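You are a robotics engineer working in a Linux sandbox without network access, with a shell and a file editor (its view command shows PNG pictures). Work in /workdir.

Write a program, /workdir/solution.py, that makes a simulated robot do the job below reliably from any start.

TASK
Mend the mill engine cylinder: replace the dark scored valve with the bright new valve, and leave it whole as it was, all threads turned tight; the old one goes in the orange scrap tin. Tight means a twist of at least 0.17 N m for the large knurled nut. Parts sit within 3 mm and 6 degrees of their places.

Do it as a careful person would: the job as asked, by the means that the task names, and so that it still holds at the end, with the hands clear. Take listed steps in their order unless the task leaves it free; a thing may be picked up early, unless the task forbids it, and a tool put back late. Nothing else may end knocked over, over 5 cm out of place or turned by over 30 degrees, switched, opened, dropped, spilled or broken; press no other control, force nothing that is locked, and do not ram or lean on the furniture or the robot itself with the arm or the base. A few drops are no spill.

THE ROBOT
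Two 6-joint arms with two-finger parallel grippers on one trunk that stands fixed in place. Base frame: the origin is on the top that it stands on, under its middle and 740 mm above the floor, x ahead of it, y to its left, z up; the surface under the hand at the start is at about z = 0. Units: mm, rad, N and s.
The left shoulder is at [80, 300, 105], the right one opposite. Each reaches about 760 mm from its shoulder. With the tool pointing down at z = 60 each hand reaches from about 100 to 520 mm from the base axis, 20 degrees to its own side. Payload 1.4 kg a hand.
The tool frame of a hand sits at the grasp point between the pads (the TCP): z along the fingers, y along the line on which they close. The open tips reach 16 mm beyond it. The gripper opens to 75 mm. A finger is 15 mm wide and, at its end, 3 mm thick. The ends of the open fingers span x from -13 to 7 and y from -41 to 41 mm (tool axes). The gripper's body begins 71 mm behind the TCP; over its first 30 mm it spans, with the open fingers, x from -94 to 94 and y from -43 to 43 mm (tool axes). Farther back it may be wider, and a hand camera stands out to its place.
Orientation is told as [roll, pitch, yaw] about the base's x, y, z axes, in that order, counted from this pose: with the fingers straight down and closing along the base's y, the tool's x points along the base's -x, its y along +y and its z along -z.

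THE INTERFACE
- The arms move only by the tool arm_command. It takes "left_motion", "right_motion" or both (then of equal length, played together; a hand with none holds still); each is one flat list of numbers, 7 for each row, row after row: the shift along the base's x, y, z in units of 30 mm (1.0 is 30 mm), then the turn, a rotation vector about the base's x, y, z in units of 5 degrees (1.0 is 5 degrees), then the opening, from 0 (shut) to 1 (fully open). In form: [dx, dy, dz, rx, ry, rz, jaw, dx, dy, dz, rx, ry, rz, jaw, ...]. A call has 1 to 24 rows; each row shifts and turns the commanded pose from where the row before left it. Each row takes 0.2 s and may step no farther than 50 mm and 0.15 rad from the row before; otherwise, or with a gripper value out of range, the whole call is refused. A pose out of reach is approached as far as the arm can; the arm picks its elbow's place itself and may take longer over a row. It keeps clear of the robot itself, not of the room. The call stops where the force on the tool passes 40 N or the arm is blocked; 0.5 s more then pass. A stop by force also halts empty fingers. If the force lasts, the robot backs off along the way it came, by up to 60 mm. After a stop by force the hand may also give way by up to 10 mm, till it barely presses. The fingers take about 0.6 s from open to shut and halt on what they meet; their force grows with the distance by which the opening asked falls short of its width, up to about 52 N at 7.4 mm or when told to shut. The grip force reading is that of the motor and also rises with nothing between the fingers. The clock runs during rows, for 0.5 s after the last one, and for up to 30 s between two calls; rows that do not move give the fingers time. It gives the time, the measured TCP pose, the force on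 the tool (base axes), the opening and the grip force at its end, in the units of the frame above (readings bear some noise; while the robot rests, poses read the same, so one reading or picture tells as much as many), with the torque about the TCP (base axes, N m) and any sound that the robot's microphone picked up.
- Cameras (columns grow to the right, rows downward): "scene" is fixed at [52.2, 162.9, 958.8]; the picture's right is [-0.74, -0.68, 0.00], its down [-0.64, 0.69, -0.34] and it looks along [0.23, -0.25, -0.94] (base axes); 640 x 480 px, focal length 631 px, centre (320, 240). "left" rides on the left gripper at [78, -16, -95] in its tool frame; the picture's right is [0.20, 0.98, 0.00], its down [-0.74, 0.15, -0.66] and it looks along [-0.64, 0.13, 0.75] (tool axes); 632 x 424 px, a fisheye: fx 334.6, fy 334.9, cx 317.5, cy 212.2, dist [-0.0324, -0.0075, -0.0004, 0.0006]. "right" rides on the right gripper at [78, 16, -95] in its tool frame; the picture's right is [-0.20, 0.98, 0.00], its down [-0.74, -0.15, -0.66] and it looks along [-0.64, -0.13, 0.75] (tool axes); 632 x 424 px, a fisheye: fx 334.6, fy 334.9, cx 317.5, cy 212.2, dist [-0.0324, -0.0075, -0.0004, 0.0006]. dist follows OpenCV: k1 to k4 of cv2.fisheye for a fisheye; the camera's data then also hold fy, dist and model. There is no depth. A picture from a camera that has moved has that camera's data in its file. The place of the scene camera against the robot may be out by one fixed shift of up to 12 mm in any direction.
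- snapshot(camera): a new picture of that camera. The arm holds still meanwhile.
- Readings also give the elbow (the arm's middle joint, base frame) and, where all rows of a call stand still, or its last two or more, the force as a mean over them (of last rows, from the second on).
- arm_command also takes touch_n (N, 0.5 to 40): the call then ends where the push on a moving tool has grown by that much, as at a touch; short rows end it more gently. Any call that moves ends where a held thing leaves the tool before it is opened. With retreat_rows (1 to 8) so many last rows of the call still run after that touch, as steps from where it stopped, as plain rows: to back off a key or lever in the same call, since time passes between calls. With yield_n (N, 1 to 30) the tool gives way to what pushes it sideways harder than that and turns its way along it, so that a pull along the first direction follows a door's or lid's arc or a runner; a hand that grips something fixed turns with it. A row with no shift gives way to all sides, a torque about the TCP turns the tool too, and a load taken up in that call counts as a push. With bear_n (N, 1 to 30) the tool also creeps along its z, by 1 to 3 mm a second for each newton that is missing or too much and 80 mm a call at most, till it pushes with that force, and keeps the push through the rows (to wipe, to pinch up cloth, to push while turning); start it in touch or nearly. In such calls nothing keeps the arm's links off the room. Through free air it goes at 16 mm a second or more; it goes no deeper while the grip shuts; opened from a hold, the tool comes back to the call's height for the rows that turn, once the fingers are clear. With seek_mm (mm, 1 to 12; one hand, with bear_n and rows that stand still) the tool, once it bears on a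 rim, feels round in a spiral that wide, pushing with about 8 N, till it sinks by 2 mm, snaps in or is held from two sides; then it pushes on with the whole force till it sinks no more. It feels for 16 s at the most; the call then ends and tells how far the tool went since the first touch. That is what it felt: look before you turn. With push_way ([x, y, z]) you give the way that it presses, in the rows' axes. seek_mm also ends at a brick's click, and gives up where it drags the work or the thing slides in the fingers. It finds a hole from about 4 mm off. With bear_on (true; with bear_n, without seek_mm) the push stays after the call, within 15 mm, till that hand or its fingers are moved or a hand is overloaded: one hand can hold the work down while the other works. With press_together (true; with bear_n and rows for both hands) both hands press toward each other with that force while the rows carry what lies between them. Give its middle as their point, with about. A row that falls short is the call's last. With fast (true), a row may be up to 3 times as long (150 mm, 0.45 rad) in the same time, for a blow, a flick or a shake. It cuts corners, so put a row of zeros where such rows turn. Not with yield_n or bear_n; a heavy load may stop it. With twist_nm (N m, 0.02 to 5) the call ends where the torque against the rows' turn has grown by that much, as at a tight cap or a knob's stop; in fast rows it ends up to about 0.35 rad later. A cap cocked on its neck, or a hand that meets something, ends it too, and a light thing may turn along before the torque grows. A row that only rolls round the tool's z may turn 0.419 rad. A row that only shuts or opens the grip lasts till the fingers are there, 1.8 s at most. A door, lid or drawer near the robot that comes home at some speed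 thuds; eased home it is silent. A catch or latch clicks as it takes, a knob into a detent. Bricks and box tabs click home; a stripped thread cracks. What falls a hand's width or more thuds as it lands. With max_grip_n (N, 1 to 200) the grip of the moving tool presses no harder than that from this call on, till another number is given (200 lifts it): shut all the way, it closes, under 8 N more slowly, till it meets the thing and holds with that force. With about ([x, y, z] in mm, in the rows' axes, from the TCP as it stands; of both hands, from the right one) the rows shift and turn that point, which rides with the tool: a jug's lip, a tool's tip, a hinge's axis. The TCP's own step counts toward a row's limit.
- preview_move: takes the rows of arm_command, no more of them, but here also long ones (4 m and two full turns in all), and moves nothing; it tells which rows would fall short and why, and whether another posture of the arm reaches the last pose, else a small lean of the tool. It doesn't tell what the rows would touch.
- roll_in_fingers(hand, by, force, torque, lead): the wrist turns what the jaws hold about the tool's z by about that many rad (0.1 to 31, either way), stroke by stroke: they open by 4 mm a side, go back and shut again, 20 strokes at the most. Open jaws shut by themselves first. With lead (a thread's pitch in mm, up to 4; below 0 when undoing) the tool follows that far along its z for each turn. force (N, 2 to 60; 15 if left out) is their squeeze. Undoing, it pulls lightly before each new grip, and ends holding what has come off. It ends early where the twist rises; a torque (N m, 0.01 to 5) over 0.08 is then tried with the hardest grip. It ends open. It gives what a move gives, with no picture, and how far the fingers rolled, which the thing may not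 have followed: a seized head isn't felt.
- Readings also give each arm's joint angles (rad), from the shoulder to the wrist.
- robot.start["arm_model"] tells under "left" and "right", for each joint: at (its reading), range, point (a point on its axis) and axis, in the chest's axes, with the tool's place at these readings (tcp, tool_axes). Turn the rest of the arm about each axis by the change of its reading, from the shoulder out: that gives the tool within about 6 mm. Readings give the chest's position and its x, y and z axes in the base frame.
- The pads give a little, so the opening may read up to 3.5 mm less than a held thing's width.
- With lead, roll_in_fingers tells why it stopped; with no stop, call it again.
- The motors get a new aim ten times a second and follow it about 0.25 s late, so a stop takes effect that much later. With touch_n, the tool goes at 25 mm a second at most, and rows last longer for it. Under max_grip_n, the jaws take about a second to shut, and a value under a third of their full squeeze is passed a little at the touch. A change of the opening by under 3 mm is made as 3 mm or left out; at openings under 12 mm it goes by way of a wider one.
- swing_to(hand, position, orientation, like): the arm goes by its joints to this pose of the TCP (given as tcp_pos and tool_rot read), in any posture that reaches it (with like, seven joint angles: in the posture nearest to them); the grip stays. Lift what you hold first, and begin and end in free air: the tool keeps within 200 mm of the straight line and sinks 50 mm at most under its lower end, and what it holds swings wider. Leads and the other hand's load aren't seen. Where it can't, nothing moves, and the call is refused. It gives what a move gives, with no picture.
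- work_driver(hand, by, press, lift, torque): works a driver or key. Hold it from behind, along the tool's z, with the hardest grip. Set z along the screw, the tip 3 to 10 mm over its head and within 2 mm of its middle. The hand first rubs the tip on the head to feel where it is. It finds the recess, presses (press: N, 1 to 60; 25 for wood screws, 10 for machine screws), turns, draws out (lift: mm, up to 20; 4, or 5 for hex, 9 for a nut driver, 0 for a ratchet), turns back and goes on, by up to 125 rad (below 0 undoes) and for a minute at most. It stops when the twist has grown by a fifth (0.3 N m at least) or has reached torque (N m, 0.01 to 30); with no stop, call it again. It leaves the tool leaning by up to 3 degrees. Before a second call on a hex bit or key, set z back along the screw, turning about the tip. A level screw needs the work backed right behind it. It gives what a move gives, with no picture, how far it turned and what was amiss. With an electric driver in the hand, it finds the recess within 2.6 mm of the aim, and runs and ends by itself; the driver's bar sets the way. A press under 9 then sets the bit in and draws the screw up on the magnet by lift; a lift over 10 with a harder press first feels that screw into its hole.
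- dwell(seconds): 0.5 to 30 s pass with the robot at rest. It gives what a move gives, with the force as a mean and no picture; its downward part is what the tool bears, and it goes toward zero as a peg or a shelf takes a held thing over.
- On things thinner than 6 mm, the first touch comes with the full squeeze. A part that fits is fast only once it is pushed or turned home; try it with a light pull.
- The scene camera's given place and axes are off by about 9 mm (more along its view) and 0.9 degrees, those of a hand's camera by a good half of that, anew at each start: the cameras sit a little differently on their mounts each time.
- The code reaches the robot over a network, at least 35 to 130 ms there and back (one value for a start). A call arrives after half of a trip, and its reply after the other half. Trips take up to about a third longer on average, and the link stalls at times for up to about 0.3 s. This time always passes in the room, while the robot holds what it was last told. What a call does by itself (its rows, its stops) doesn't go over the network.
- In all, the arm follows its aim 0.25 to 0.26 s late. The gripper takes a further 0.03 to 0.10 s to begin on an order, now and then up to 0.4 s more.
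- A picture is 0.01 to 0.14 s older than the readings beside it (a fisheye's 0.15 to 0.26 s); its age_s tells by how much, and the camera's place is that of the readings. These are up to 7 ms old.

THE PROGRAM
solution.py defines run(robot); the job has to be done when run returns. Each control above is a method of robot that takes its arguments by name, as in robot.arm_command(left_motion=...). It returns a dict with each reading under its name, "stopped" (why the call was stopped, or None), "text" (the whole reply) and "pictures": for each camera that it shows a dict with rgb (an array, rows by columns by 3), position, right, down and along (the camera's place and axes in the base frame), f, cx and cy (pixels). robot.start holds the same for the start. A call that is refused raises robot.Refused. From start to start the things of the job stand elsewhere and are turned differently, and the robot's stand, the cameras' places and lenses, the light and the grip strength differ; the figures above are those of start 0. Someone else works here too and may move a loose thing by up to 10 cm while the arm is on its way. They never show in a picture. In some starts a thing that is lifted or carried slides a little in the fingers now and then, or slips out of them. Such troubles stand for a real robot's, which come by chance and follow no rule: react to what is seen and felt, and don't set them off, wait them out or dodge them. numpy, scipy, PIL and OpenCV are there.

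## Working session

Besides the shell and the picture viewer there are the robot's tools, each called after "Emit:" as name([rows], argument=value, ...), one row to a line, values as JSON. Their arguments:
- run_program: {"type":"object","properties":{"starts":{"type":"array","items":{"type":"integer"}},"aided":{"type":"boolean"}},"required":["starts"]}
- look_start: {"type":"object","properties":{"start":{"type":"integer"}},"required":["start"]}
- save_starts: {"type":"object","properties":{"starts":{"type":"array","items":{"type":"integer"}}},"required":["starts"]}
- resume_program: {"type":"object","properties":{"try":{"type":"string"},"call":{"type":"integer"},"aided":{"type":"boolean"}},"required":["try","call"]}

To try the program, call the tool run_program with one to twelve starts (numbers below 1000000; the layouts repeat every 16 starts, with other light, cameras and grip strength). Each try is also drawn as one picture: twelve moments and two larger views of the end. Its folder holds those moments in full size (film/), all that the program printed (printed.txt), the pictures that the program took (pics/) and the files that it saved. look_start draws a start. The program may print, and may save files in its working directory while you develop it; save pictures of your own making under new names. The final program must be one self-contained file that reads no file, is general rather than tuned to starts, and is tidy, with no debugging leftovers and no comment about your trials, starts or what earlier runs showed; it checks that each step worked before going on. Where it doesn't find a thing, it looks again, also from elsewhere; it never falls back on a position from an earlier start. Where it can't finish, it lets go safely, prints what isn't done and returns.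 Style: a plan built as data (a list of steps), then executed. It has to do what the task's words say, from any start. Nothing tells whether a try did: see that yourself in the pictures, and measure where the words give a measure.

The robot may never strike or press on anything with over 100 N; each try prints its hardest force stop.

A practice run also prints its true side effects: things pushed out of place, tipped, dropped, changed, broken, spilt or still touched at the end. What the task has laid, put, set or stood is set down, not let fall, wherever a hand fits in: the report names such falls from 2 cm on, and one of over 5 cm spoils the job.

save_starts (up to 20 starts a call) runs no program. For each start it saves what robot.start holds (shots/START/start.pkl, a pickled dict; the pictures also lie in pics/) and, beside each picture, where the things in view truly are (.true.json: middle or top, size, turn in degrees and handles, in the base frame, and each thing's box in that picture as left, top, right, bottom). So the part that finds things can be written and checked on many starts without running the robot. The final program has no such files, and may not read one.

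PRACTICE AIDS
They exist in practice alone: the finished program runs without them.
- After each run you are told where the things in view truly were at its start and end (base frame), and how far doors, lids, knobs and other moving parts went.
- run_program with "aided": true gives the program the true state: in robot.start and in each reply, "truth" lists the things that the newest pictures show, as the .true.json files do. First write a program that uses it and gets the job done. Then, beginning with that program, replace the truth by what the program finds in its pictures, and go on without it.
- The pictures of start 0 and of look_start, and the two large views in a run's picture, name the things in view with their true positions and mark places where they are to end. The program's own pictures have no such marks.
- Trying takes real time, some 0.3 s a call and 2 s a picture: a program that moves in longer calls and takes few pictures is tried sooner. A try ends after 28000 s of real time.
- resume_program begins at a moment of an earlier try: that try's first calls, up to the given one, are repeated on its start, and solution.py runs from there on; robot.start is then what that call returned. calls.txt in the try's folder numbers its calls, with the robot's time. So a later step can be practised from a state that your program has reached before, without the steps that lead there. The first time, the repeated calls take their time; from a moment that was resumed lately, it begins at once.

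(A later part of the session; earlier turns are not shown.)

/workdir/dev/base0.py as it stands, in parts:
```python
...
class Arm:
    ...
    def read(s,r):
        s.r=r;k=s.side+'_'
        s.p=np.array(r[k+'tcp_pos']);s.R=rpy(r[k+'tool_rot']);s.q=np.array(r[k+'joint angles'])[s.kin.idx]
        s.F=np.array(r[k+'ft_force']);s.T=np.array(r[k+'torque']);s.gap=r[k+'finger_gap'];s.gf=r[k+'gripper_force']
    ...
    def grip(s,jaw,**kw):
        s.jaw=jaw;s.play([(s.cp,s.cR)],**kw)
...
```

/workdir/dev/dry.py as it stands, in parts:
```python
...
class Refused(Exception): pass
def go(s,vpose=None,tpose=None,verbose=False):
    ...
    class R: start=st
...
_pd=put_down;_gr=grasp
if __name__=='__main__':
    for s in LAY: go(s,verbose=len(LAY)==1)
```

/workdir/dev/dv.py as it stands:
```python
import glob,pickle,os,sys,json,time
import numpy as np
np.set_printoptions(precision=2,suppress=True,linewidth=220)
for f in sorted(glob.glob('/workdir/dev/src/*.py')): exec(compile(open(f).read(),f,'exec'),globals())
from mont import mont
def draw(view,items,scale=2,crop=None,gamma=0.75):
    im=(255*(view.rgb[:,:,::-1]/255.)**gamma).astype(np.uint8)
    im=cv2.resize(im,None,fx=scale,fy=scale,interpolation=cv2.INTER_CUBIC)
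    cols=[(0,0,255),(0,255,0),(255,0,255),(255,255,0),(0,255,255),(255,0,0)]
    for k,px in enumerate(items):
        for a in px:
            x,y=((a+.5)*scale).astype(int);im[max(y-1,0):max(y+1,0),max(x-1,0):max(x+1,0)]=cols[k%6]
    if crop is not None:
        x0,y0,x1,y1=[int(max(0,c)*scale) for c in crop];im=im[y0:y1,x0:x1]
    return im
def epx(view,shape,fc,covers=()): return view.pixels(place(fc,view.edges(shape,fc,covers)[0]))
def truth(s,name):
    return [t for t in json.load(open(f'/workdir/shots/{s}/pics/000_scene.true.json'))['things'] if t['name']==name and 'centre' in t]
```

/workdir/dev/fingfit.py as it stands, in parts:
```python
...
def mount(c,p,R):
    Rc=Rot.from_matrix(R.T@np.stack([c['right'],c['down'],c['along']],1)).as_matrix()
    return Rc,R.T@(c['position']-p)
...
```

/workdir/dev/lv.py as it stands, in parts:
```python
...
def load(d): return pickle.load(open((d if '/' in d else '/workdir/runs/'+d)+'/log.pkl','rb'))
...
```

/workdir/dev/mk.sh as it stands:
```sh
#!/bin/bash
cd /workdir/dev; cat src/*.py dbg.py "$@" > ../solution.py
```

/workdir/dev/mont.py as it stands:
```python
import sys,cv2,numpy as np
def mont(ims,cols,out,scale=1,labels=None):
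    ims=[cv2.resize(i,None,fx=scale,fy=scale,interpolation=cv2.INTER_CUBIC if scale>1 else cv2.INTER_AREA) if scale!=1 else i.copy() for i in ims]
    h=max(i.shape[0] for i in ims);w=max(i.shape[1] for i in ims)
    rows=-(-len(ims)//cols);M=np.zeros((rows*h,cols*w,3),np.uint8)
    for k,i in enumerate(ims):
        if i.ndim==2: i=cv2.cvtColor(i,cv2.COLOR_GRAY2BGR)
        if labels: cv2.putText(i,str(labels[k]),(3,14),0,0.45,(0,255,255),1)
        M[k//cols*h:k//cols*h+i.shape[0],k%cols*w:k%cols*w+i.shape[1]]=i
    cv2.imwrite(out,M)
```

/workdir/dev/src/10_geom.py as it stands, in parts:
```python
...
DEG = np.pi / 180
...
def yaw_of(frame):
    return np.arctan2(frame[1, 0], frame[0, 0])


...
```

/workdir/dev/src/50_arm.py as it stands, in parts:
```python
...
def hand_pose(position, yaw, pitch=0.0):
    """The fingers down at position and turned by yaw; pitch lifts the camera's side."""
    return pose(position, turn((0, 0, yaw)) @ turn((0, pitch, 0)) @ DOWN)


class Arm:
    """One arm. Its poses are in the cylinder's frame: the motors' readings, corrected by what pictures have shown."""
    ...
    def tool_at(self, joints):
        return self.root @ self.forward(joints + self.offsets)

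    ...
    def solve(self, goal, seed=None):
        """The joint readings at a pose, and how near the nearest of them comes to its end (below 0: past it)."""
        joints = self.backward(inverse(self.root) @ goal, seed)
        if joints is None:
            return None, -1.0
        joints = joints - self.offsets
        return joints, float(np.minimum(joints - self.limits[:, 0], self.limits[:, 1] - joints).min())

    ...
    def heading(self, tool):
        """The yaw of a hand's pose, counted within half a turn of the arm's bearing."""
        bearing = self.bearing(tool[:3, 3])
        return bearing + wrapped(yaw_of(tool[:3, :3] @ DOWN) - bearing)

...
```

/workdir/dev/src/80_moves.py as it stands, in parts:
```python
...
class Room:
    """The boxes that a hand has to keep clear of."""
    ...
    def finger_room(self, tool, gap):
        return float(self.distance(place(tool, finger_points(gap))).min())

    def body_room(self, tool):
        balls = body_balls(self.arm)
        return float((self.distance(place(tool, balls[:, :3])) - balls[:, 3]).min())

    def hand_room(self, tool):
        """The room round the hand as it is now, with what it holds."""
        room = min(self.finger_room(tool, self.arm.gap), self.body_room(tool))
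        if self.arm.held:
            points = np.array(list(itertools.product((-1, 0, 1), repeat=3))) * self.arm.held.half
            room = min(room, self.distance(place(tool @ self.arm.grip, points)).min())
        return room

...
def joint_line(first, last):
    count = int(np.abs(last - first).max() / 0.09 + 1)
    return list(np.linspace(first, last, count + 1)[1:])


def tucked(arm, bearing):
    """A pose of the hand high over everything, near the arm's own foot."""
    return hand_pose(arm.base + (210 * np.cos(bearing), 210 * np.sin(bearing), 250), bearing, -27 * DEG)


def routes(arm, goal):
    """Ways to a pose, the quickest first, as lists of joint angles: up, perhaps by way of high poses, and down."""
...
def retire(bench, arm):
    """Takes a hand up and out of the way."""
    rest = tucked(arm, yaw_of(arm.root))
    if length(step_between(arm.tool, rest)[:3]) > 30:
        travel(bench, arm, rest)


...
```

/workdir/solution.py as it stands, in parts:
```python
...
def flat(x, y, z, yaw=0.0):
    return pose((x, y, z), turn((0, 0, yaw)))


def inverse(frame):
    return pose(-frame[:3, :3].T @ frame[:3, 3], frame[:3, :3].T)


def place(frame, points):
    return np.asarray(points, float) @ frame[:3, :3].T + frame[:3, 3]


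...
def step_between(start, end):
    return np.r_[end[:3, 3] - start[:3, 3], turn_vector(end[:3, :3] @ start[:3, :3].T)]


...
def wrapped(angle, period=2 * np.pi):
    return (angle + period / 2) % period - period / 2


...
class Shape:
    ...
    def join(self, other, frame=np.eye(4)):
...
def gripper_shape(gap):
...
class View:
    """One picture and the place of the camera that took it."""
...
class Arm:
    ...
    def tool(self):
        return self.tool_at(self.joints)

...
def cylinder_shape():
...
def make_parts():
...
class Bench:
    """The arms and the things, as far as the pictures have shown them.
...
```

```bash
cd /workdir/dev && cat > d1.py <<'EOF'
import sys
sys.argv=['x','11']
src=open('dry.py').read().replace("if __name__=='__main__':","if 0:")
exec(src)
_tv=travel
def travel(b,a,g):
    try: _tv(b,a,g)
    except Trouble:
        r=Room(b,a);R=routes(a,g)
        print(len(set(len(x) for x in R)),[len(x) for x in R][-3:])
        for route in (R[0],R[-1]):
          for leg in itertools.pairwise(route):
            for j in joint_line(*leg):
                t=a.tool_at(j);print(t[:3,3].round(),t[:3,2],r.hand_room(t).__round__(1),r.finger_room(t,a.gap).__round__(1),r.body_room(t).__round__(1))
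          print()
        raise
go(11)
EOF
python d1.py
```

```text
11 [11, 11, 12]
[ 19.   7. 123.] [ 0.02  0.01 -1.  ] 0.5 0.8 61.6
[ 37.  14. 124.] [ 0.04  0.02 -1.  ] -0.7 -0.0 62.9
[ 55.  20. 124.] [ 0.06  0.03 -1.  ] 13.5 18.5 66.8
[ 72.  27. 123.] [ 0.09  0.04 -1.  ] 23.6 32.2 67.6
[ 89.  33. 121.] [ 0.11  0.04 -0.99] 34.8 40.4 66.6
[105.  39. 119.] [ 0.13  0.05 -0.99] 39.4 46.0 59.0
[121.  45. 116.] [ 0.15  0.06 -0.99] 49.7 56.2 53.1
[135.  50. 112.] [ 0.17  0.07 -0.98] 48.5 61.8 48.5
[149.  56. 107.] [ 0.19  0.08 -0.98] 46.2 56.6 46.2
[162.  61. 102.] [ 0.21  0.09 -0.97] 45.5 52.0 46.3
[175.  65.  97.] [ 0.23  0.1  -0.97] 41.3 47.4 48.6
[186.  70.  91.] [ 0.25  0.11 -0.96] 37.2 43.0 52.7
[197.  74.  85.] [ 0.27  0.12 -0.96] 33.8 39.0 58.1

[ -0.  -0. 142.] [ 0.  0. -1.] 14.0 18.9 80.7
[ -0.  -0. 162.] [ 0.01  0.01 -1.  ] 22.8 31.4 101.0
[ -0.  -0. 182.] [ 0.08  0.04 -1.  ] 40.3 47.9 100.0
[-12.  -2. 196.] [ 0.13  0.06 -0.99] 50.8 57.8 96.4
[-24.  -5. 208.] [ 0.18  0.08 -0.98] 62.7 69.3 91.9
[-37.  -8. 220.] [ 0.23  0.1  -0.97] 74.6 80.8 87.8
[-50. -12. 230.] [ 0.28  0.12 -0.95] 83.1 92.6 83.1
[-63. -16. 238.] [ 0.32  0.15 -0.94] 78.4 104.3 78.4
[-76. -20. 246.] [ 0.37  0.17 -0.91] 76.5 106.5 76.5
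[-90. -24. 251.] [ 0.41  0.19 -0.89] 78.0 107.0 78.0
[-88. -29. 251.] [ 0.41  0.19 -0.89] 77.5 106.4 77.5
[-87. -33. 251.] [ 0.41  0.19 -0.89] 77.4 106.0 77.4
[-86. -38. 250.] [ 0.41  0.19 -0.89] 77.7 105.9 77.7
[-84. -42. 250.] [ 0.42  0.18 -0.89] 78.3 106.1 78.3
[-82. -47. 250.] [ 0.42  0.18 -0.89] 79.3 106.5 79.3
[-59. -37. 255.] [ 0.43  0.18 -0.89] 79.6 110.7 79.6
[-35. -26. 258.] [ 0.43  0.19 -0.88] 79.3 106.3 79.3
[-10. -16. 259.] [ 0.44  0.19 -0.88] 81.1 108.0 81.1
[ 14.  -5. 258.] [ 0.45  0.19 -0.87] 88.9 115.7 88.9
[ 38.   5. 255.] [ 0.46  0.2  -0.87] 95.7 116.1 95.7
[ 63.  16. 250.] [ 0.47  0.2  -0.86] 104.5 116.8 104.5
[ 86.  26. 244.] [ 0.48  0.21 -0.85] 108.9 121.7 108.9
[110.  36. 235.] [ 0.49  0.21 -0.85] 117.6 130.3 117.6
[133.  46. 225.] [ 0.49  0.21 -0.84] 118.8 142.0 118.8
[155.  56. 213.] [ 0.5   0.22 -0.84] 106.3 155.6 106.3
[176.  65. 200.] [ 0.51  0.22 -0.83] 96.6 149.9 96.6
[197.  74. 185.] [ 0.52  0.22 -0.83] 90.4 136.0 90.4
[197.  74. 175.] [ 0.52  0.22 -0.83] 82.4 126.2 82.4
[197.  74. 165.] [ 0.52  0.22 -0.83] 74.0 116.2 74.0
[198.  74. 161.] [ 0.5   0.21 -0.84] 75.6 112.8 75.6
[198.  74. 157.] [ 0.47  0.2  -0.86] 76.6 109.0 76.6
[198.  74. 153.] [ 0.45  0.19 -0.87] 77.1 105.0 77.1
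[198.  74. 149.] [ 0.42  0.18 -0.89] 77.0 100.7 77.0
[197.  74. 145.] [ 0.4   0.17 -0.9 ] 76.4 96.1 76.4
[197.  74. 138.] [ 0.4   0.17 -0.9 ] 72.0 89.9 72.0
[197.  74. 132.] [ 0.4   0.17 -0.9 ] 67.4 83.4 67.4
[197.  74. 125.] [ 0.4   0.17 -0.9 ] 62.5 76.6 62.5
[197.  74. 115.] [ 0.4   0.17 -0.9 ] 56.8 67.2 56.8
[197.  74. 105.] [ 0.4   0.17 -0.9 ] 51.3 57.6 51.4
[199.  74. 102.] [ 0.38  0.16 -0.91] 49.5 55.6 54.7
[200.  75.  99.] [ 0.36  0.15 -0.92] 47.2 53.1 57.1
[200.  75.  96.] [ 0.34  0.15 -0.93] 44.5 50.2 58.7
[200.  75.  93.] [ 0.31  0.14 -0.94] 41.4 46.9 59.3
[199.  74.  89.] [ 0.29  0.13 -0.95] 37.8 43.2 59.1
[197.  74.  85.] [ 0.27  0.12 -0.96] 33.8 39.0 58.1

11 FAIL scrap old valve: the left hand has no free way 241s cpu 4 rea>l[-60, 100] fro>l[-120, 20] pla>l[-150, 120] che>l[20, 120]
```

```bash
cd /workdir/dev && sed -i 's/r=Room(b,a);R=routes(a,g)/r=Room(b,a);r.boxes += [(other.tool, (-100, -65, -230), (100, 65, 16)) for other in b.arms if other is not a];R=routes(a,g)/' d1.py && python d1.py | tail -45 | awk 'NR%3==0'
```

```text
[-24.  -5. 208.] [ 0.18  0.08 -0.98] 62.7 69.3 91.9
[-63. -16. 238.] [ 0.32  0.15 -0.94] 78.4 104.3 78.4
[-88. -29. 251.] [ 0.41  0.19 -0.89] 77.5 106.4 77.5
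[-84. -42. 250.] [ 0.42  0.18 -0.89] 78.3 106.1 78.3
[-35. -26. 258.] [ 0.43  0.19 -0.88] 79.3 106.3 79.3
[ 38.   5. 255.] [ 0.46  0.2  -0.87] 95.7 116.1 95.7
[110.  36. 235.] [ 0.49  0.21 -0.85] 92.3 108.4 92.3
[176.  65. 200.] [ 0.51  0.22 -0.83] 29.1 44.5 29.1
[197.  74. 165.] [ 0.52  0.22 -0.83] 9.9 25.0 9.9
[198.  74. 153.] [ 0.45  0.19 -0.87] -0.8 16.3 -0.8
[197.  74. 138.] [ 0.4   0.17 -0.9 ] -5.3 13.3 -5.3
[197.  74. 115.] [ 0.4   0.17 -0.9 ] -5.1 26.5 -5.1
[200.  75.  99.] [ 0.36  0.15 -0.92] -2.9 40.2 -2.9
[199.  74.  89.] [ 0.29  0.13 -0.95] 10.1 43.2 10.1
11 FAIL scrap old valve: the left hand has no free way 241s cpu 4 rea>l[-60, 100] fro>l[-120, 20] pla>l[-150, 120] che>l[20, 120]
```

```bash
cd /workdir/dev && cat > d2.py <<'EOF'
exec(open("/workdir/dev/dv.py").read())
st=pickle.load(open(f'/workdir/shots/11/start.pkl','rb'))
class R: start=st
A=Arm(R,'right');print(A.limits,A.pivots)
for r in (130,170,210,250):
  for z in (300,350,400):
    print(r,z,[ (p,round(A.solve(hand_pose(A.base+(r,0,z),0,-p*DEG))[1],2)) for p in (35,45,55,65,75)])
j=A.solve(hand_pose(A.base+(190,0,380),0,-60*DEG))[0];print(j)
EOF
python d2.py; cat ../shots/11/pics/000_scene.true.json | python -c "
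import json,sys
for t in json.load(sys.stdin)['things']: print({k:v for k,v in t.items() if k in('name','centre','top','size','yaw')})"
```

```text
[[-2.58  3.02]
 [-1.54  2.06]
 [ 0.03  3.05]
 [-1.54  1.54]
 [ 0.03  3.11]
 [-2.06  2.06]] [[  60.  -300.    64.1]
 [  80.  -299.8  105. ]
 [ 197.1 -298.8  341.7]
 [ 448.8 -296.8  357.9]
 [ 486.  -296.5  282.7]
 [ 445.4 -296.5  248.6]]
130 300 [(35, -0.09), (45, 0.06), (55, 0.21), (65, 0.37), (75, 0.31)]
130 350 [(35, -0.29), (45, -0.11), (55, 0.07), (65, 0.26), (75, 0.44)]
130 400 [(35, -1.0), (45, -0.36), (55, -0.11), (65, 0.11), (75, 0.33)]
170 300 [(35, -0.0), (45, 0.16), (55, 0.33), (65, 0.5), (75, 0.4)]
170 350 [(35, -0.21), (45, -0.01), (55, 0.18), (65, 0.38), (75, 0.55)]
170 400 [(35, -1.0), (45, -0.27), (55, -0.01), (65, 0.22), (75, 0.45)]
210 300 [(35, 0.07), (45, 0.25), (55, 0.44), (65, 0.63), (75, 0.52)]
210 350 [(35, -0.16), (45, 0.06), (55, 0.28), (65, 0.49), (75, 0.65)]
210 400 [(35, -1.0), (45, -0.21), (55, 0.07), (65, 0.33), (75, 0.57)]
250 300 [(35, 0.12), (45, 0.33), (55, 0.54), (65, 0.74), (75, 0.65)]
250 350 [(35, -0.12), (45, 0.13), (55, 0.36), (65, 0.59), (75, 0.76)]
250 400 [(35, -1.0), (45, -0.18), (55, 0.14), (65, 0.41), (75, 0.67)]
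[ 0.   -0.6   1.39  1.3   1.57  0.  ]
{'name': 'bright new valve', 'centre': [130.0, -130.0, 21.0], 'size': [24.0, 22.0, 17.0], 'yaw': -99.0}
{'name': 'blue valve chest', 'centre': [190.0, 25.0, 92.0], 'size': [78.0, 50.0, 20.0], 'yaw': -90.0}
{'name': 'bright chest plate', 'centre': [190.0, 25.0, 107.0], 'size': [78.0, 50.0, 10.0], 'yaw': -90.0}
{'name': 'large knurled nut', 'centre': [190.0, 54.0, 118.0], 'size': [25.0, 25.0, 13.0], 'yaw': -90.0}
{'name': 'large knurled nut', 'centre': [190.0, -4.0, 118.0], 'size': [25.0, 25.0, 13.0], 'yaw': -90.0}
{'name': 'orange scrap tin', 'top': [265.0, -175.0, 16.0], 'size': [96.0, 66.0], 'yaw': -90.0}
{'name': 'orange scrap tin', 'centre': [265.0, -175.0, 23.0], 'size': [110.0, 80.0, 22.0], 'yaw': -90.0}
{'name': 'valve leaflet', 'centre': [512.0, 64.0, 133.0], 'size': [420.0, 193.0, 265.0], 'yaw': -87.0}
{'name': 'yellow duster', 'centre': [229.0, 506.0, 13.0]}
{'name': 'valve repair board', 'centre': [245.0, 25.0, 6.0], 'size': [540.0, 250.0, 12.0], 'yaw': -90.0}
{'name': 'blue mill cylinder', 'centre': [190.0, 25.0, 68.0], 'size': [156.0, 104.0, 111.0], 'yaw': -90.0}
```

View /workdir/shots/11/pics/000_scene.png

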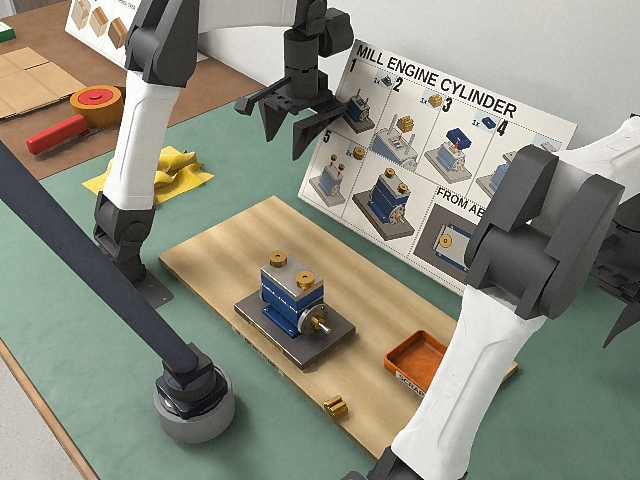

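```bash
cd /workdir/dev && python - <<'EOF'
p='src/80_moves.py'
s=open(p).read()
s=s.replace('''    rest = tucked(arm, yaw_of(arm.root))
''','''    rest = arm.root @ hand_pose(arm.pivots[0] * (1, 1, 0) + (200, 0, 370), 0, -62 * DEG)
''')
open(p,'w').write(s)
EOF
(python dry.py 0 1 2 3 4 5 6 7 > /tmp/d1.txt 2>&1 &) ; python dry.py 8 9 10 11 12 13 14 15 > /tmp/d2.txt 2>&1; sleep 8; cat /tmp/d1.txt /tmp/d2.txt
```

```text
0 OK 602s cpu 16 rea>l[-120, 0] fro>l[-120, 60] pla>l[-210, 20] che>l[-60, 120] old>l[200, 75]/26 grasp new/20+0 new>l[-150, 110]/20
1 OK 545s cpu 10 rea>l[-20, 100] fro>l[-120, 30] pla>l[-110, 120] che>l[-210, 30] old>l[200, 75]
2 OK 546s cpu 10 rea>l[-120, 0] fro>l[-120, 60] pla>l[-210, 0] che>l[-190, 120] old>l[200, 75]/17
3 OK 552s cpu 9 rea>l[-120, 0] fro>l[-120, 60] pla>l[-210, 0] che>l[-190, 120] old>l[200, 75]/17 grasp new/5+0
4 OK 546s cpu 9 rea>l[-120, 0] fro>l[-120, 60] pla>l[-210, 0] che>l[-190, 120] old>l[164, 71]/9
5 OK 584s cpu 13 rea>l[-120, 0] fro>l[-120, 60] pla>l[-210, 0] che>l[-190, 120] old>l[200, 75]/17 grasp new/30+0 new>l[-80, 100]/35
6 OK 545s cpu 10 rea>l[-120, 0] fro>l[-120, 60] pla>l[-210, 0] che>l[-190, 120] old>l[200, 75]/17
7 OK 612s cpu 13 rea>l[-120, 0] fro>l[-120, 60] pla>l[-210, 0] che>l[-190, 120] old>l[200, 75]/17 grasp new/40+0 new>l[-80, 100]/35 grasp new/35+0 new>l[-80, 100]/35
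8 OK 545s cpu 10 rea>l[-120, 0] fro>l[-120, 60] pla>l[-210, 0] che>l[-190, 120] old>l[200, 75]/17
9 OK 548s cpu 10 rea>l[-120, 0] fro>l[-120, 60] pla>l[-210, 0] che>l[-190, 120] old>l[153, 67]/9 grasp new/32+0
10 OK 549s cpu 12 rea>l[-120, 0] fro>l[-120, 60] pla>l[-210, 0] che>l[-190, 120] old>l[200, 75]/9 grasp new/10+0
11 OK 542s cpu 9 rea>l[-60, 100] fro>l[-120, 20] pla>l[-150, 120] che>l[20, 120] old>l[200, 75]/17
12 OK 546s cpu 10 rea>l[-120, 0] fro>l[-120, 60] pla>l[-210, 0] che>l[-190, 120] old>l[200, 75]/17
13 OK 548s cpu 9 rea>l[-120, 0] fro>l[-120, 60] pla>l[-210, 0] che>l[-190, 120] old>l[200, 75]/17 grasp new/15+0
14 OK 548s cpu 12 rea>l[-120, 0] fro>l[-120, 60] pla>l[-210, 0] che>l[-190, 120] old>l[151, 66]
15 OK 545s cpu 11 rea>l[0, 100] fro>l[-60, 100] pla>l[-160, 30] che>l[-210, 120] old>l[200, 75] 1view
```

```bash
cd /workdir; df -h . | tail -1; du -sh runs; ls runs; ls runs/010_start5 runs/010_start5/pics | head -30; tail -5 runs/010_start5/calls.txt; cat dev/lg.sh; python - <<'EOF'
import pickle
L=pickle.load(open('/workdir/runs/010_start5/log.pkl','rb'))
print([l['n'] for l in L]); print(L[-1]['truth']); print({k:v for k,v in L[-1]['pic'].items() if k!='rgb'})
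EOF
```

```text
/dev/vda        252G  2.0G   80G   3% /
468M	runs
003_start0
004_start1
005_start1
005_start10
005_start15
006_start2
007_start2
008_start1
008_start2
009_start2
010_start13
010_start5
010_start7
010_start9
011_start0
011_start1
011_start11
011_start15
011_start2
runs/010_start5:
calls.txt
film
film.png
log.pkl
log.txt
pics
printed.txt
solution.py

runs/010_start5/pics:
000_left.json
000_left.png
000_right.json
000_right.png
000_scene.json
000_scene.png
003_left.json
003_left.png
006_left.json
006_left.png
008_left.json
008_left.png
011_left.json
011_left.png
012_left.json
012_left.png
015_left.json
015_left.png
018_left.json
39 71.4 s arm_command
40 71.5 s snapshot
41 77.0 s arm_command
42 79.0 s arm_command
43 79.0 s snapshot
#!/bin/bash
cd /workdir; d=$(ls -d runs/* | tail -1); echo $d; cat $d/log.txt | cut -c1-${1:-400}
[3, 5, 7, 9, 10, 12, 14, 16, 18, 20, 23, 28, 30, 32, 34, 36, 38, 40, 43]
[{'name': 'bright new valve', 'centre': [197.0, -118.0, 11.0], 'size': [24.0, 22.0, 17.0], 'yaw': 110.0, 'tilt': 90, 'foot_top_z': [0.0, 22.0]}, {'name': 'blue valve chest', 'centre': [290.0, 75.0, 92.0], 'size': [78.0, 50.0, 20.0], 'yaw': -90.0, 'tilt': 0, 'foot_top_z': [82.0, 102.0]}, {'name': 'bright chest plate', 'centre': [290.0, 75.0, 107.0], 'size': [78.0, 50.0, 10.0], 'yaw': -90.0, 'tilt': 0, 'foot_top_z': [102.0, 112.0]}, {'name': 'large knurled nut', 'centre': [290.0, 104.0, 118.0], 'size': [25.0, 25.0, 13.0], 'yaw': -90.0, 'tilt': 0, 'foot_top_z': [112.0, 125.0]}, {'name': 'large knurled nut', 'centre': [290.0, 46.0, 118.0], 'size': [25.0, 25.0, 13.0], 'yaw': -90.0, 'tilt': 0, 'foot_top_z': [112.0, 125.0]}, {'name': 'orange scrap tin', 'top': [365.0, -125.0, 16.0], 'size': [96.0, 66.0], 'yaw': -90.0}, {'name': 'orange scrap tin', 'centre': [365.0, -125.0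, 23.0], 'size': [110.0, 80.0, 22.0], 'yaw': -90.0, 'tilt': 0, 'foot_top_z': [12.0, 34.0]}, {'name': 'blue mill cylinder', 'centre': [290.0, 75.0, 68.0], 'size': [156.0, 104.0, 111.0], 'yaw': -90.0, 'tilt': 0, 'foot_top_z': [12.0, 123.0]}, {'name': 'valve repair board', 'centre': [345.0, 75.0, 6.0], 'size': [540.0, 250.0, 12.0], 'yaw': -90.0, 'tilt': 0, 'foot_top_z': [0.0, 12.0]}, {'name': 'valve leaflet', 'centre': [613.0, 42.0, 133.0], 'size': [420.0, 193.0, 265.0], 'yaw': -94.0, 'tilt': 0, 'foot_top_z': [0.0, 265.0]}]
{'position': array([145.9, -62.1, 157.6]), 'right': array([0.7384, 0.6744, 0.0014]), 'down': array([ 0.5305, -0.5822,  0.6161]), 'along': array([ 0.4164, -0.4541, -0.7876]), 'f': 334.6, 'cx': 317.5, 'cy': 212.2, 'fy': 334.9, 'dist': array([-0.0324, -0.0075, -0.0004,  0.0006]), 'model': 'fisheye', 'age_s': 0.225}
```

```bash
cd /workdir/dev && cat > dbg.py <<'EOF'


import pickle, time, traceback, builtins, base64, zlib
np.set_printoptions(precision=1,suppress=True,linewidth=220)
LOG=[];STATES=[];_out=open('log.txt','w');_t0=time.time();RB=[None];RESUME=None;TMAX=1500;STOP_AFTER=99
def say(*a): builtins.print(*a,file=_out,flush=True)
def print(*a): say('PRINT',tag(),*a);builtins.print(*a)
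def tag(): return '#%d t=%.0f'%(RB[0].n,RB[0].t)
def dump(): pickle.dump(LOG,open('log.pkl','wb'));pickle.dump(STATES,open('states.pkl','wb'))
class Stop(BaseException): pass
class Spy:
    def __init__(s,robot,n=0): s.r=robot;s.start=robot.start;s.Refused=robot.Refused;s.n=n;s.truth=robot.start.get('truth');s.t=s.t0=robot.start.get('time_s',0);s.W=None;s.known={}
    def __getattr__(s,name):
        def call(**kw):
            if s.t-s.t0>TMAX: raise Stop()
            r=getattr(s.r,name)(**kw);s.n+=1;s.t=r.get('time_s',s.t)
            s.truth=r.get('truth')
            if name=='snapshot':
                LOG.append(dict(n=s.n,side=kw['camera'],pic={k:v for k,v in r['pictures'][kw['camera']].items() if k!='rgb'},truth=s.truth))
            extra=[l[:150] for l in r['text'].split('\n') if not l.startswith(('left_','right_','chest','time_s','taken')) and 'joints allow' not in l and l.strip()]
            if extra or r['stopped']: say('   !#%d'%s.n,r['stopped'],extra)
            return r
        return call
SHORT={'bright new valve':'new','blue valve chest':'chest','bright chest plate':'plate','large knurled nut':'nut','orange scrap tin':'tin','blue mill cylinder':'cyl','dark scored valve':'old'}
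def tr(*names):
    R=RB[0];T=[t for t in (R.truth or []) if 'centre' in t]
    for t in T:
        if t['name']=='blue mill cylinder' and R.W is None: R.W=inverse(flat(*t['centre'][:2],0,t['yaw']*DEG))
    if R.W is None: return ''
    out=[]
    for t in T:
        k=SHORT.get(t['name'],'old' if 'valve' in t['name'] and ('dark' in t['name'] or 'scored' in t['name']) else None)
        if k and (not names or any(k in n for n in names)): out.append('%s%s/%.0f/%s'%(k,place(R.W,t['centre']).round().astype(int).tolist(),wrapped(t.get('yaw',0)*DEG+yaw_of(R.W))/DEG,t.get('tilt')))
    return 'TRUE '+' '.join(out).replace(', ',',')
def fr(f): return 'None' if f is None else '%s/%.1f/%.1f'%(f[:3,3].round(1),yaw_of(f)/DEG,np.arccos(np.clip(f[2,2],-1,1))/DEG)
def hand(A):
    T=A.tool;return '%s p%s z%s yaw%.0f F%s Tz%.2f gap%.1f/%.0f'%(A.side[0],T[:3,3],T[:2,2]/DEG,np.arctan2(-T[0,1],T[1,1])/DEG,A.force.round(),A.torque[2],A.gap,A.grip_force)
_snap=Arm.snap
def snap(self):
    v=_snap(self)
    LOG[-1].update(tool=self.tool,mount=self.mount.copy(),gap=self.gap,joints=self.joints.copy(),offsets=self.offsets.copy(),root=self.root.copy())
    return v
Arm.snap=snap
_look=Bench.look
def look(self,arm):
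    b=arm.tool;v=_look(self,arm)
    LOG[-1].update(before=b,tool=arm.tool,root=arm.root.copy(),held=arm.held and arm.held.name,grip=arm.grip,parts={k:(p.frame,p.fitted) for k,p in self.parts.items()},after=arm.offsets.copy())
    say('      look',tag(),arm.side[0],'%.2f'%v.agree,'at',arm.tool[:3,3],'moved',step_between(b,arm.tool)[:3],*(['held %.2f'%v.held_agree,arm.grip[:3,3],arm.grip[:2,2]/DEG] if arm.held else []))
    return v
Bench.look=look
def trace(name,fmt,indent='    '):
    f=globals()[name]
    def g(*a,**k):
        try: r=f(*a,**k)
        except Trouble as e:
            say(indent+name,tag(),'RAISED',e);raise
        say(indent+name,tag(),*fmt(r,*a,**k));return r
    g.__name__=name;globals()[name]=g
trace('close_on',lambda r,A,p,*a:(hand(A),tr(p.name)))
trace('touch_down',lambda r,A,g,m:('%.1f'%r,hand(A),fr(A.tool@A.grip),tr(A.held.name)))
trace('rises_when_pulled',lambda r,A:(r,hand(A),tr('nut')))
trace('pull_tight',lambda r,B,A,n,h:(r,hand(A),tr('nut')))
trace('watch',lambda r,B,A,p,*a:(p.name,fr(r),tr(p.name)))
trace('inspect',lambda r,B,p,pos:(p.name,pos,r and r.side,fr(p.frame),tr(p.name)),'  ')
trace('work_out_pose',lambda r,B,v,p,pos:(len(v),fr(r[0]),'%.2f'%r[1]))
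trace('grasp',lambda r,B,A,p,g:(p.name,hand(A),tr(p.name)),'  ')
trace('put_down',lambda r,B,A,*a:(hand(A),tr()),'  ')
trace('let_go',lambda r,A,*a:(hand(A),))
trace('line_up',lambda r,B,A,g,*a:('miss',step_between(A.tool,g())*np.r_[1,1,1,[1/DEG]*3]))
trace('insert',lambda r,B,p,h:(p.name,tr(p.name)),'  ')
trace('relay',lambda r,B,p,h:(p.name,tr(p.name)),'  ')
trace('calibrate_mount',lambda r,s,m:('%.2f'%r[1],step_between(m,r[0])*np.r_[1,1,1,[1/DEG]*3]))
_follow=Arm.follow
def follow(self,path,**o):
    r=_follow(self,path,**o)
    if o.get('fast') and self.jaw==0: say('    stroke',tag(),r,hand(self),tr('nut'))
    elif len(path)==1 and self.jaw==0 and not self.held: say('      tw %.2f'%self.torque[2],'%.1f'%(self.heading(self.tool)/DEG))
    return r
Arm.follow=follow
def save_state(B):
    return dict(n=B.robot.n,state=B.state.copy(),doubt=B.doubt,main=B.main and B.main.side,clutter=list(B.clutter),W=B.robot.W,
        parts={k:{a:v for a,v in vars(p).items() if a in('frame','fitted','sure')} for k,p in B.parts.items()},
        arms=[{a:(v and v.name if a=='held' else v) for a,v in vars(A).items() if a!='robot'} for A in B.arms])
def load_state(robot,S):
    B=object.__new__(Bench);B.robot=robot;B.parts=make_parts();B.cylinder=cylinder_shape();B.clutter=S['clutter'];B.state=S['state'];B.doubt=S['doubt'];B.arms=[]
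    for k,d in S['parts'].items(): vars(B.parts[k]).update(d)
    for d in S['arms']:
        A=object.__new__(Arm);vars(A).update(d);A.robot=robot;A.held=B.parts.get(d['held']);B.arms.append(A)
    B.main=next((A for A in B.arms if A.side==S['main']),None);robot.n=S['n'];robot.W=S['W']
    return B
_carry=carry_out
def carry_out(B,step,name,*a):
    k=next(i for i,p in enumerate(PLAN) if p[0] is step and p[1]==name)
    STATES.append((k,pickle.dumps(save_state(B))))
    say('=== %d'%k,step.__name__,name,tag(),'real %.0f'%(time.time()-_t0))
    ok=_carry(B,step,name,*a)
    say('--- %d'%k,ok,tag(),'cyl',B.state[12:14],'%.1f'%(B.state[14]/DEG),'off',(B.state[:12]*1e3).round().astype(int),tr());dump()
    if k>=STOP_AFTER: raise Stop()
    return ok
_run=run
def run(robot):
    RB[0]=R=Spy(robot);tr()
    try:
        if RESUME is None: _run(R)
        else:
            k,S=pickle.loads(zlib.decompress(base64.b64decode(RESUME)));B=load_state(R,pickle.loads(S))
            for step,name,_ in PLAN[k:]:
                if not carry_out(B,step,name): break
    except Stop: say('STOP')
    except Exception: say(traceback.format_exc());builtins.print(traceback.format_exc()[-300:])
    dump()
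EOF
cat > lv.py <<'EOF'
from dv import *
def last(k=-1): return sorted(glob.glob('/workdir/runs/*'))[k]
def rundir(d): return last() if d=='-' else d if '/' in d else sorted(glob.glob('/workdir/runs/'+d+'*'))[0]
def load(d):
    d=rundir(d);L=pickle.load(open(d+'/log.pkl','rb'))
    if 'rgb' not in L[0]['pic']:
        F=[f for f in sorted(glob.glob(d+'/pics/*.png'),key=lambda f:int(os.path.basename(f).split('_')[0])) if not os.path.basename(f).startswith('000_')]
        for l,f in zip(L[::-1],F[::-1]): l['file']=f
    return L
def mkview(l):
    v=View(dict(l['pic'],rgb=cv2.imread(l['file'])[:,:,::-1]) if 'file' in l else l['pic'])
    if 'tool' in l: v.frame=l['tool']@l['mount'];v.covers=[(gripper_shape(l['gap']),inverse(l['mount']),1.5)]
    return v
def marks(l):
    v=mkview(l);P=make_parts();sh=cylinder_shape();out=[];cov=[]
    if 'parts' not in l: return []
    for k,(f,fitted) in l['parts'].items():
        if k==l['held']: fc=inverse(l['mount'])@l['grip'];out.append(epx(v,P[k].shape,fc));cov=[(P[k].shape,fc,1.5)]
        elif fitted: sh.join(P[k].shape,f)
        elif f is not None: out.append(epx(v,P[k].shape,inverse(v.frame)@f))
    return [epx(v,sh,inverse(v.frame),cov)]+([np.vstack(out)] if out else [])
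if __name__=='__main__':
    L=load(sys.argv[1]);ns=[int(x) for x in sys.argv[2].split(',')]
    sc=float(sys.argv[3]) if len(sys.argv)>3 else 1
    crop=[int(x) for x in sys.argv[4].split(',')] if len(sys.argv)>4 and sys.argv[4]!='-' else (0,0,640,480)
    S=[min(L,key=lambda l:abs(l['n']-n)) for n in ns]
    ims=[draw(mkview(l),marks(l) if len(sys.argv)<6 else [],sc,crop) for l in S]
    mont(ims,max(1,min(len(ims),1550//ims[0].shape[1])),'/tmp/a.png',1,[l['n'] for l in S])
EOF
cat > res.py <<'EOF'
"""res.py RUN STEP [extra python lines]: builds solution.py that resumes at a step; prints the call number."""
import sys,glob,pickle,zlib,base64,os
d=sorted(glob.glob('/workdir/runs/'+sys.argv[1]+'*'))[0]
k,S=next(s for s in pickle.load(open(d+'/states.pkl','rb')) if s[0]==int(sys.argv[2]))
open('/tmp/res_extra.py','w').write('RESUME=%r\n'%base64.b64encode(zlib.compress(pickle.dumps((k,S)))).decode()+'\n'.join(sys.argv[3:])+'\n')
os.system('/workdir/dev/mk.sh /tmp/res_extra.py');print(os.path.basename(d),'call',pickle.loads(S)['n'])
EOF
./mk.sh; python -c "
import ast;ast.parse(open('/workdir/solution.py').read())"; grep -rh '"name"' ../shots/*/pics/*.true.json | sort | uniq -c | sort -rn | head -3 | cut -c1-200
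```

```text
      1 {"time_s": 0.0, "things": [{"name": "bright new valve", "centre": [293.0, -31.0, 21.0], "size": [24.0, 22.0, 17.0], "yaw": 78.0, "tilt": 0, "foot_top_z": [12.0, 29.0]}, {"name": "blue valve ch
      1 {"time_s": 0.0, "things": [{"name": "bright new valve", "centre": [293.0, -31.0, 21.0], "size": [24.0, 22.0, 17.0], "yaw": 78.0, "tilt": 0, "foot_top_z": [12.0, 29.0]}, {"name": "blue valve ch
      1 {"time_s": 0.0, "things": [{"name": "bright new valve", "centre": [293.0, -31.0, 21.0], "size": [24.0, 22.0, 17.0], "yaw": 78.0, "tilt": 0, "foot_top_z": [12.0, 29.0]}, {"name": "blue valve ch
```

Emit:
run_program(starts=[18,21,25,17], aided=true)

```text
start 18: the program ran to its end; ended at 875 s after 757 calls; force stops 0; side effects: none; picture: runs/012_start18/film.png
truly, at the start (base frame, mm): bright new valve middle [234.0, -60.0, 21.0], turned -56.0 degrees; blue valve chest middle [290.0, 75.0, 92.0], turned -90.0 degrees; bright chest plate middle [290.0, 75.0, 107.0], turned -90.0 degrees; large knurled nut middle [290.0, 104.0, 118.0], turned -90.0 degrees; large knurled nut middle [290.0, 46.0, 118.0], turned -90.0 degrees; orange scrap tin top [365.0, -125.0, 16.0], turned -90.0 degrees; orange scrap tin middle [365.0, -125.0, 23.0], turned -90.0 degrees; valve repair board middle [345.0, 75.0, 6.0], turned -90.0 degrees; blue mill cylinder middle [290.0, 75.0, 68.0], turned -90.0 degrees; yellow duster middle [329.0, 556.0, 13.0], its own corners [[216.0, 480.0, 1.0], [433.0, 486.0, 1.0], [429.0, 641.0, 1.0], [228.0, 640.0, 1.0]], 40% lying open; valve leaflet middle [609.0, 77.0, 133.0], turned -90.0 degrees
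truly, at the end (base frame, mm): blue valve chest middle [290.0, 75.0, 92.0], turned -90.0 degrees; bright chest plate middle [290.0, 75.0, 107.0], turned -90.0 degrees; large knurled nut middle [290.0, 104.0, 118.0], turned -110.0 degrees; large knurled nut middle [290.0, 46.0, 118.0], turned -149.0 degrees; blue mill cylinder middle [290.0, 75.0, 68.0], turned -90.0 degrees; orange scrap tin middle [365.0, -125.0, 23.0], turned -90.0 degrees; valve repair board middle [345.0, 75.0, 6.0], turned -90.0 degrees; yellow duster middle [329.0, 556.0, 13.0], its own corners [[216.0, 480.0, 1.0], [433.0, 486.0, 1.0], [429.0, 641.0, 1.0], [228.0, 640.0, 1.0]], 40% lying open
put_back: the chest is not where it should be
The cylinder is mended.

start 21: the program ran to its end; ended at 517 s after 434 calls; force stops 0; side effects: none; picture: runs/012_start21/film.png
truly, at the start (base frame, mm): bright new valve middle [197.0, -118.0, 11.0], turned 110.0 degrees; blue valve chest middle [290.0, 75.0, 92.0], turned -90.0 degrees; bright chest plate middle [290.0, 75.0, 107.0], turned -90.0 degrees; large knurled nut middle [290.0, 104.0, 118.0], turned -90.0 degrees; large knurled nut middle [290.0, 46.0, 118.0], turned -90.0 degrees; orange scrap tin top [365.0, -125.0, 16.0], turned -90.0 degrees; orange scrap tin middle [365.0, -125.0, 23.0], turned -90.0 degrees; valve repair board middle [345.0, 75.0, 6.0], turned -90.0 degrees; blue mill cylinder middle [290.0, 75.0, 68.0], turned -90.0 degrees; yellow duster middle [329.0, 556.0, 13.0], its own corners [[216.0, 480.0, 1.0], [433.0, 486.0, 1.0], [429.0, 641.0, 1.0], [228.0, 640.0, 1.0]], 40% lying open; valve leaflet middle [613.0, 42.0, 133.0], turned -94.0 degrees
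truly, at the end (base frame, mm): bright new valve middle [197.0, -118.0, 11.0], turned 110.0 degrees; blue valve chest middle [412.0, 251.0, 22.0], turned -43.0 degrees; bright chest plate middle [292.0, 284.0, 17.0], turned -43.0 degrees; large knurled nut middle [289.0, 194.0, 19.0], turned -152.0 degrees; large knurled nut middle [345.0, 186.0, 19.0], turned -165.0 degrees; dark scored valve middle [366.0, -129.0, 25.0], turned -53.0 degrees; orange scrap tin top [365.0, -125.0, 16.0], turned -90.0 degrees; blue mill cylinder middle [290.0, 75.0, 68.0], turned -90.0 degrees; orange scrap tin middle [365.0, -125.0, 23.0], turned -90.0 degrees; valve repair board middle [345.0, 75.0, 6.0], turned -90.0 degrees; yellow duster middle [329.0, 556.0, 13.0], its own corners [[216.0, 480.0, 1.0], [433.0, 486.0, 1.0], [429.0, 641.0, 1.0], [228.0, 640.0, 1.0]], 40% lying open
take_off: the front nut slipped out of the fingers
put_back: the fingers did not close on the new valve
put_back: the left hand was stopped on its way
put_back: the left hand was stopped on its way
put_back: the left hand was stopped on its way
put_back: the left hand was stopped on its way
put_back: the left hand was stopped on its way
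Not done: seat the new valve; put the chest back; put the plate back; screw the rear nut on tight; screw the front nut on tight

start 25: the program ran to its end; ended at 908 s after 782 calls; force stops 0; side effects: none; picture: runs/012_start25/film.png
truly, at the start (base frame, mm): bright new valve middle [208.0, -19.0, 15.0], turned -138.0 degrees; blue valve chest middle [290.0, 75.0, 92.0], turned -90.0 degrees; bright chest plate middle [290.0, 75.0, 107.0], turned -90.0 degrees; large knurled nut middle [290.0, 104.0, 118.0], turned -90.0 degrees; large knurled nut middle [290.0, 46.0, 118.0], turned -90.0 degrees; orange scrap tin top [357.0, -78.0, 16.0], turned 170.0 degrees; orange scrap tin middle [357.0, -78.0, 23.0], turned 170.0 degrees; valve repair board middle [345.0, 75.0, 6.0], turned -90.0 degrees; blue mill cylinder middle [290.0, 75.0, 68.0], turned -90.0 degrees; yellow duster middle [329.0, 556.0, 13.0], its own corners [[216.0, 480.0, 1.0], [433.0, 486.0, 1.0], [429.0, 641.0, 1.0], [228.0, 640.0, 1.0]], 40% lying open; valve leaflet middle [617.0, 80.0, 133.0], turned -91.0 degrees
truly, at the end (base frame, mm): blue valve chest middle [290.0, 76.0, 92.0], turned -90.0 degrees; bright chest plate middle [290.0, 75.0, 107.0], turned -90.0 degrees; large knurled nut middle [290.0, 104.0, 118.0], turned -105.0 degrees; large knurled nut middle [290.0, 46.0, 118.0], turned 79.0 degrees; dark scored valve middle [360.0, -82.0, 25.0], turned -51.0 degrees; orange scrap tin top [357.0, -78.0, 16.0], turned 170.0 degrees; blue mill cylinder middle [290.0, 75.0, 68.0], turned -90.0 degrees; orange scrap tin middle [357.0, -78.0, 23.0], turned 170.0 degrees; valve repair board middle [345.0, 75.0, 6.0], turned -90.0 degrees
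The cylinder is mended.

start 17: the program ran to its end; ended at 925 s after 782 calls; force stops 0; side effects: none; picture: runs/012_start17/film.png
truly, at the start (base frame, mm): bright new valve middle [191.0, -72.0, 21.0], turned -36.0 degrees; blue valve chest middle [240.0, 125.0, 92.0], turned -90.0 degrees; bright chest plate middle [240.0, 125.0, 107.0], turned -90.0 degrees; large knurled nut middle [240.0, 154.0, 118.0], turned -90.0 degrees; large knurled nut middle [240.0, 96.0, 118.0], turned -90.0 degrees; orange scrap tin top [315.0, -75.0, 16.0], turned -90.0 degrees; valve repair board middle [295.0, 125.0, 6.0], turned -90.0 degrees; valve leaflet middle [556.0, 118.0, 133.0], turned -88.0 degrees; blue mill cylinder middle [240.0, 125.0, 68.0], turned -90.0 degrees; orange scrap tin middle [315.0, -75.0, 23.0], turned -90.0 degrees; yellow duster middle [279.0, 606.0, 13.0], its own corners [[166.0, 530.0, 1.0], [383.0, 536.0, 1.0], [379.0, 691.0, 1.0], [178.0, 690.0, 1.0]], 40% lying open
truly, at the end (base frame, mm): blue valve chest middle [240.0, 126.0, 92.0], turned -90.0 degrees; bright chest plate middle [240.0, 125.0, 107.0], turned -90.0 degrees; large knurled nut middle [240.0, 154.0, 118.0], turned -105.0 degrees; large knurled nut middle [240.0, 96.0, 118.0], turned -105.0 degrees; dark scored valve middle [317.0, -79.0, 25.0], turned -56.0 degrees; orange scrap tin top [315.0, -75.0, 16.0], turned -90.0 degrees; blue mill cylinder middle [240.0, 125.0, 68.0], turned -90.0 degrees; orange scrap tin middle [315.0, -75.0, 23.0], turned -90.0 degrees; valve repair board middle [295.0, 125.0, 6.0], turned -90.0 degrees
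The cylinder is mended.
```

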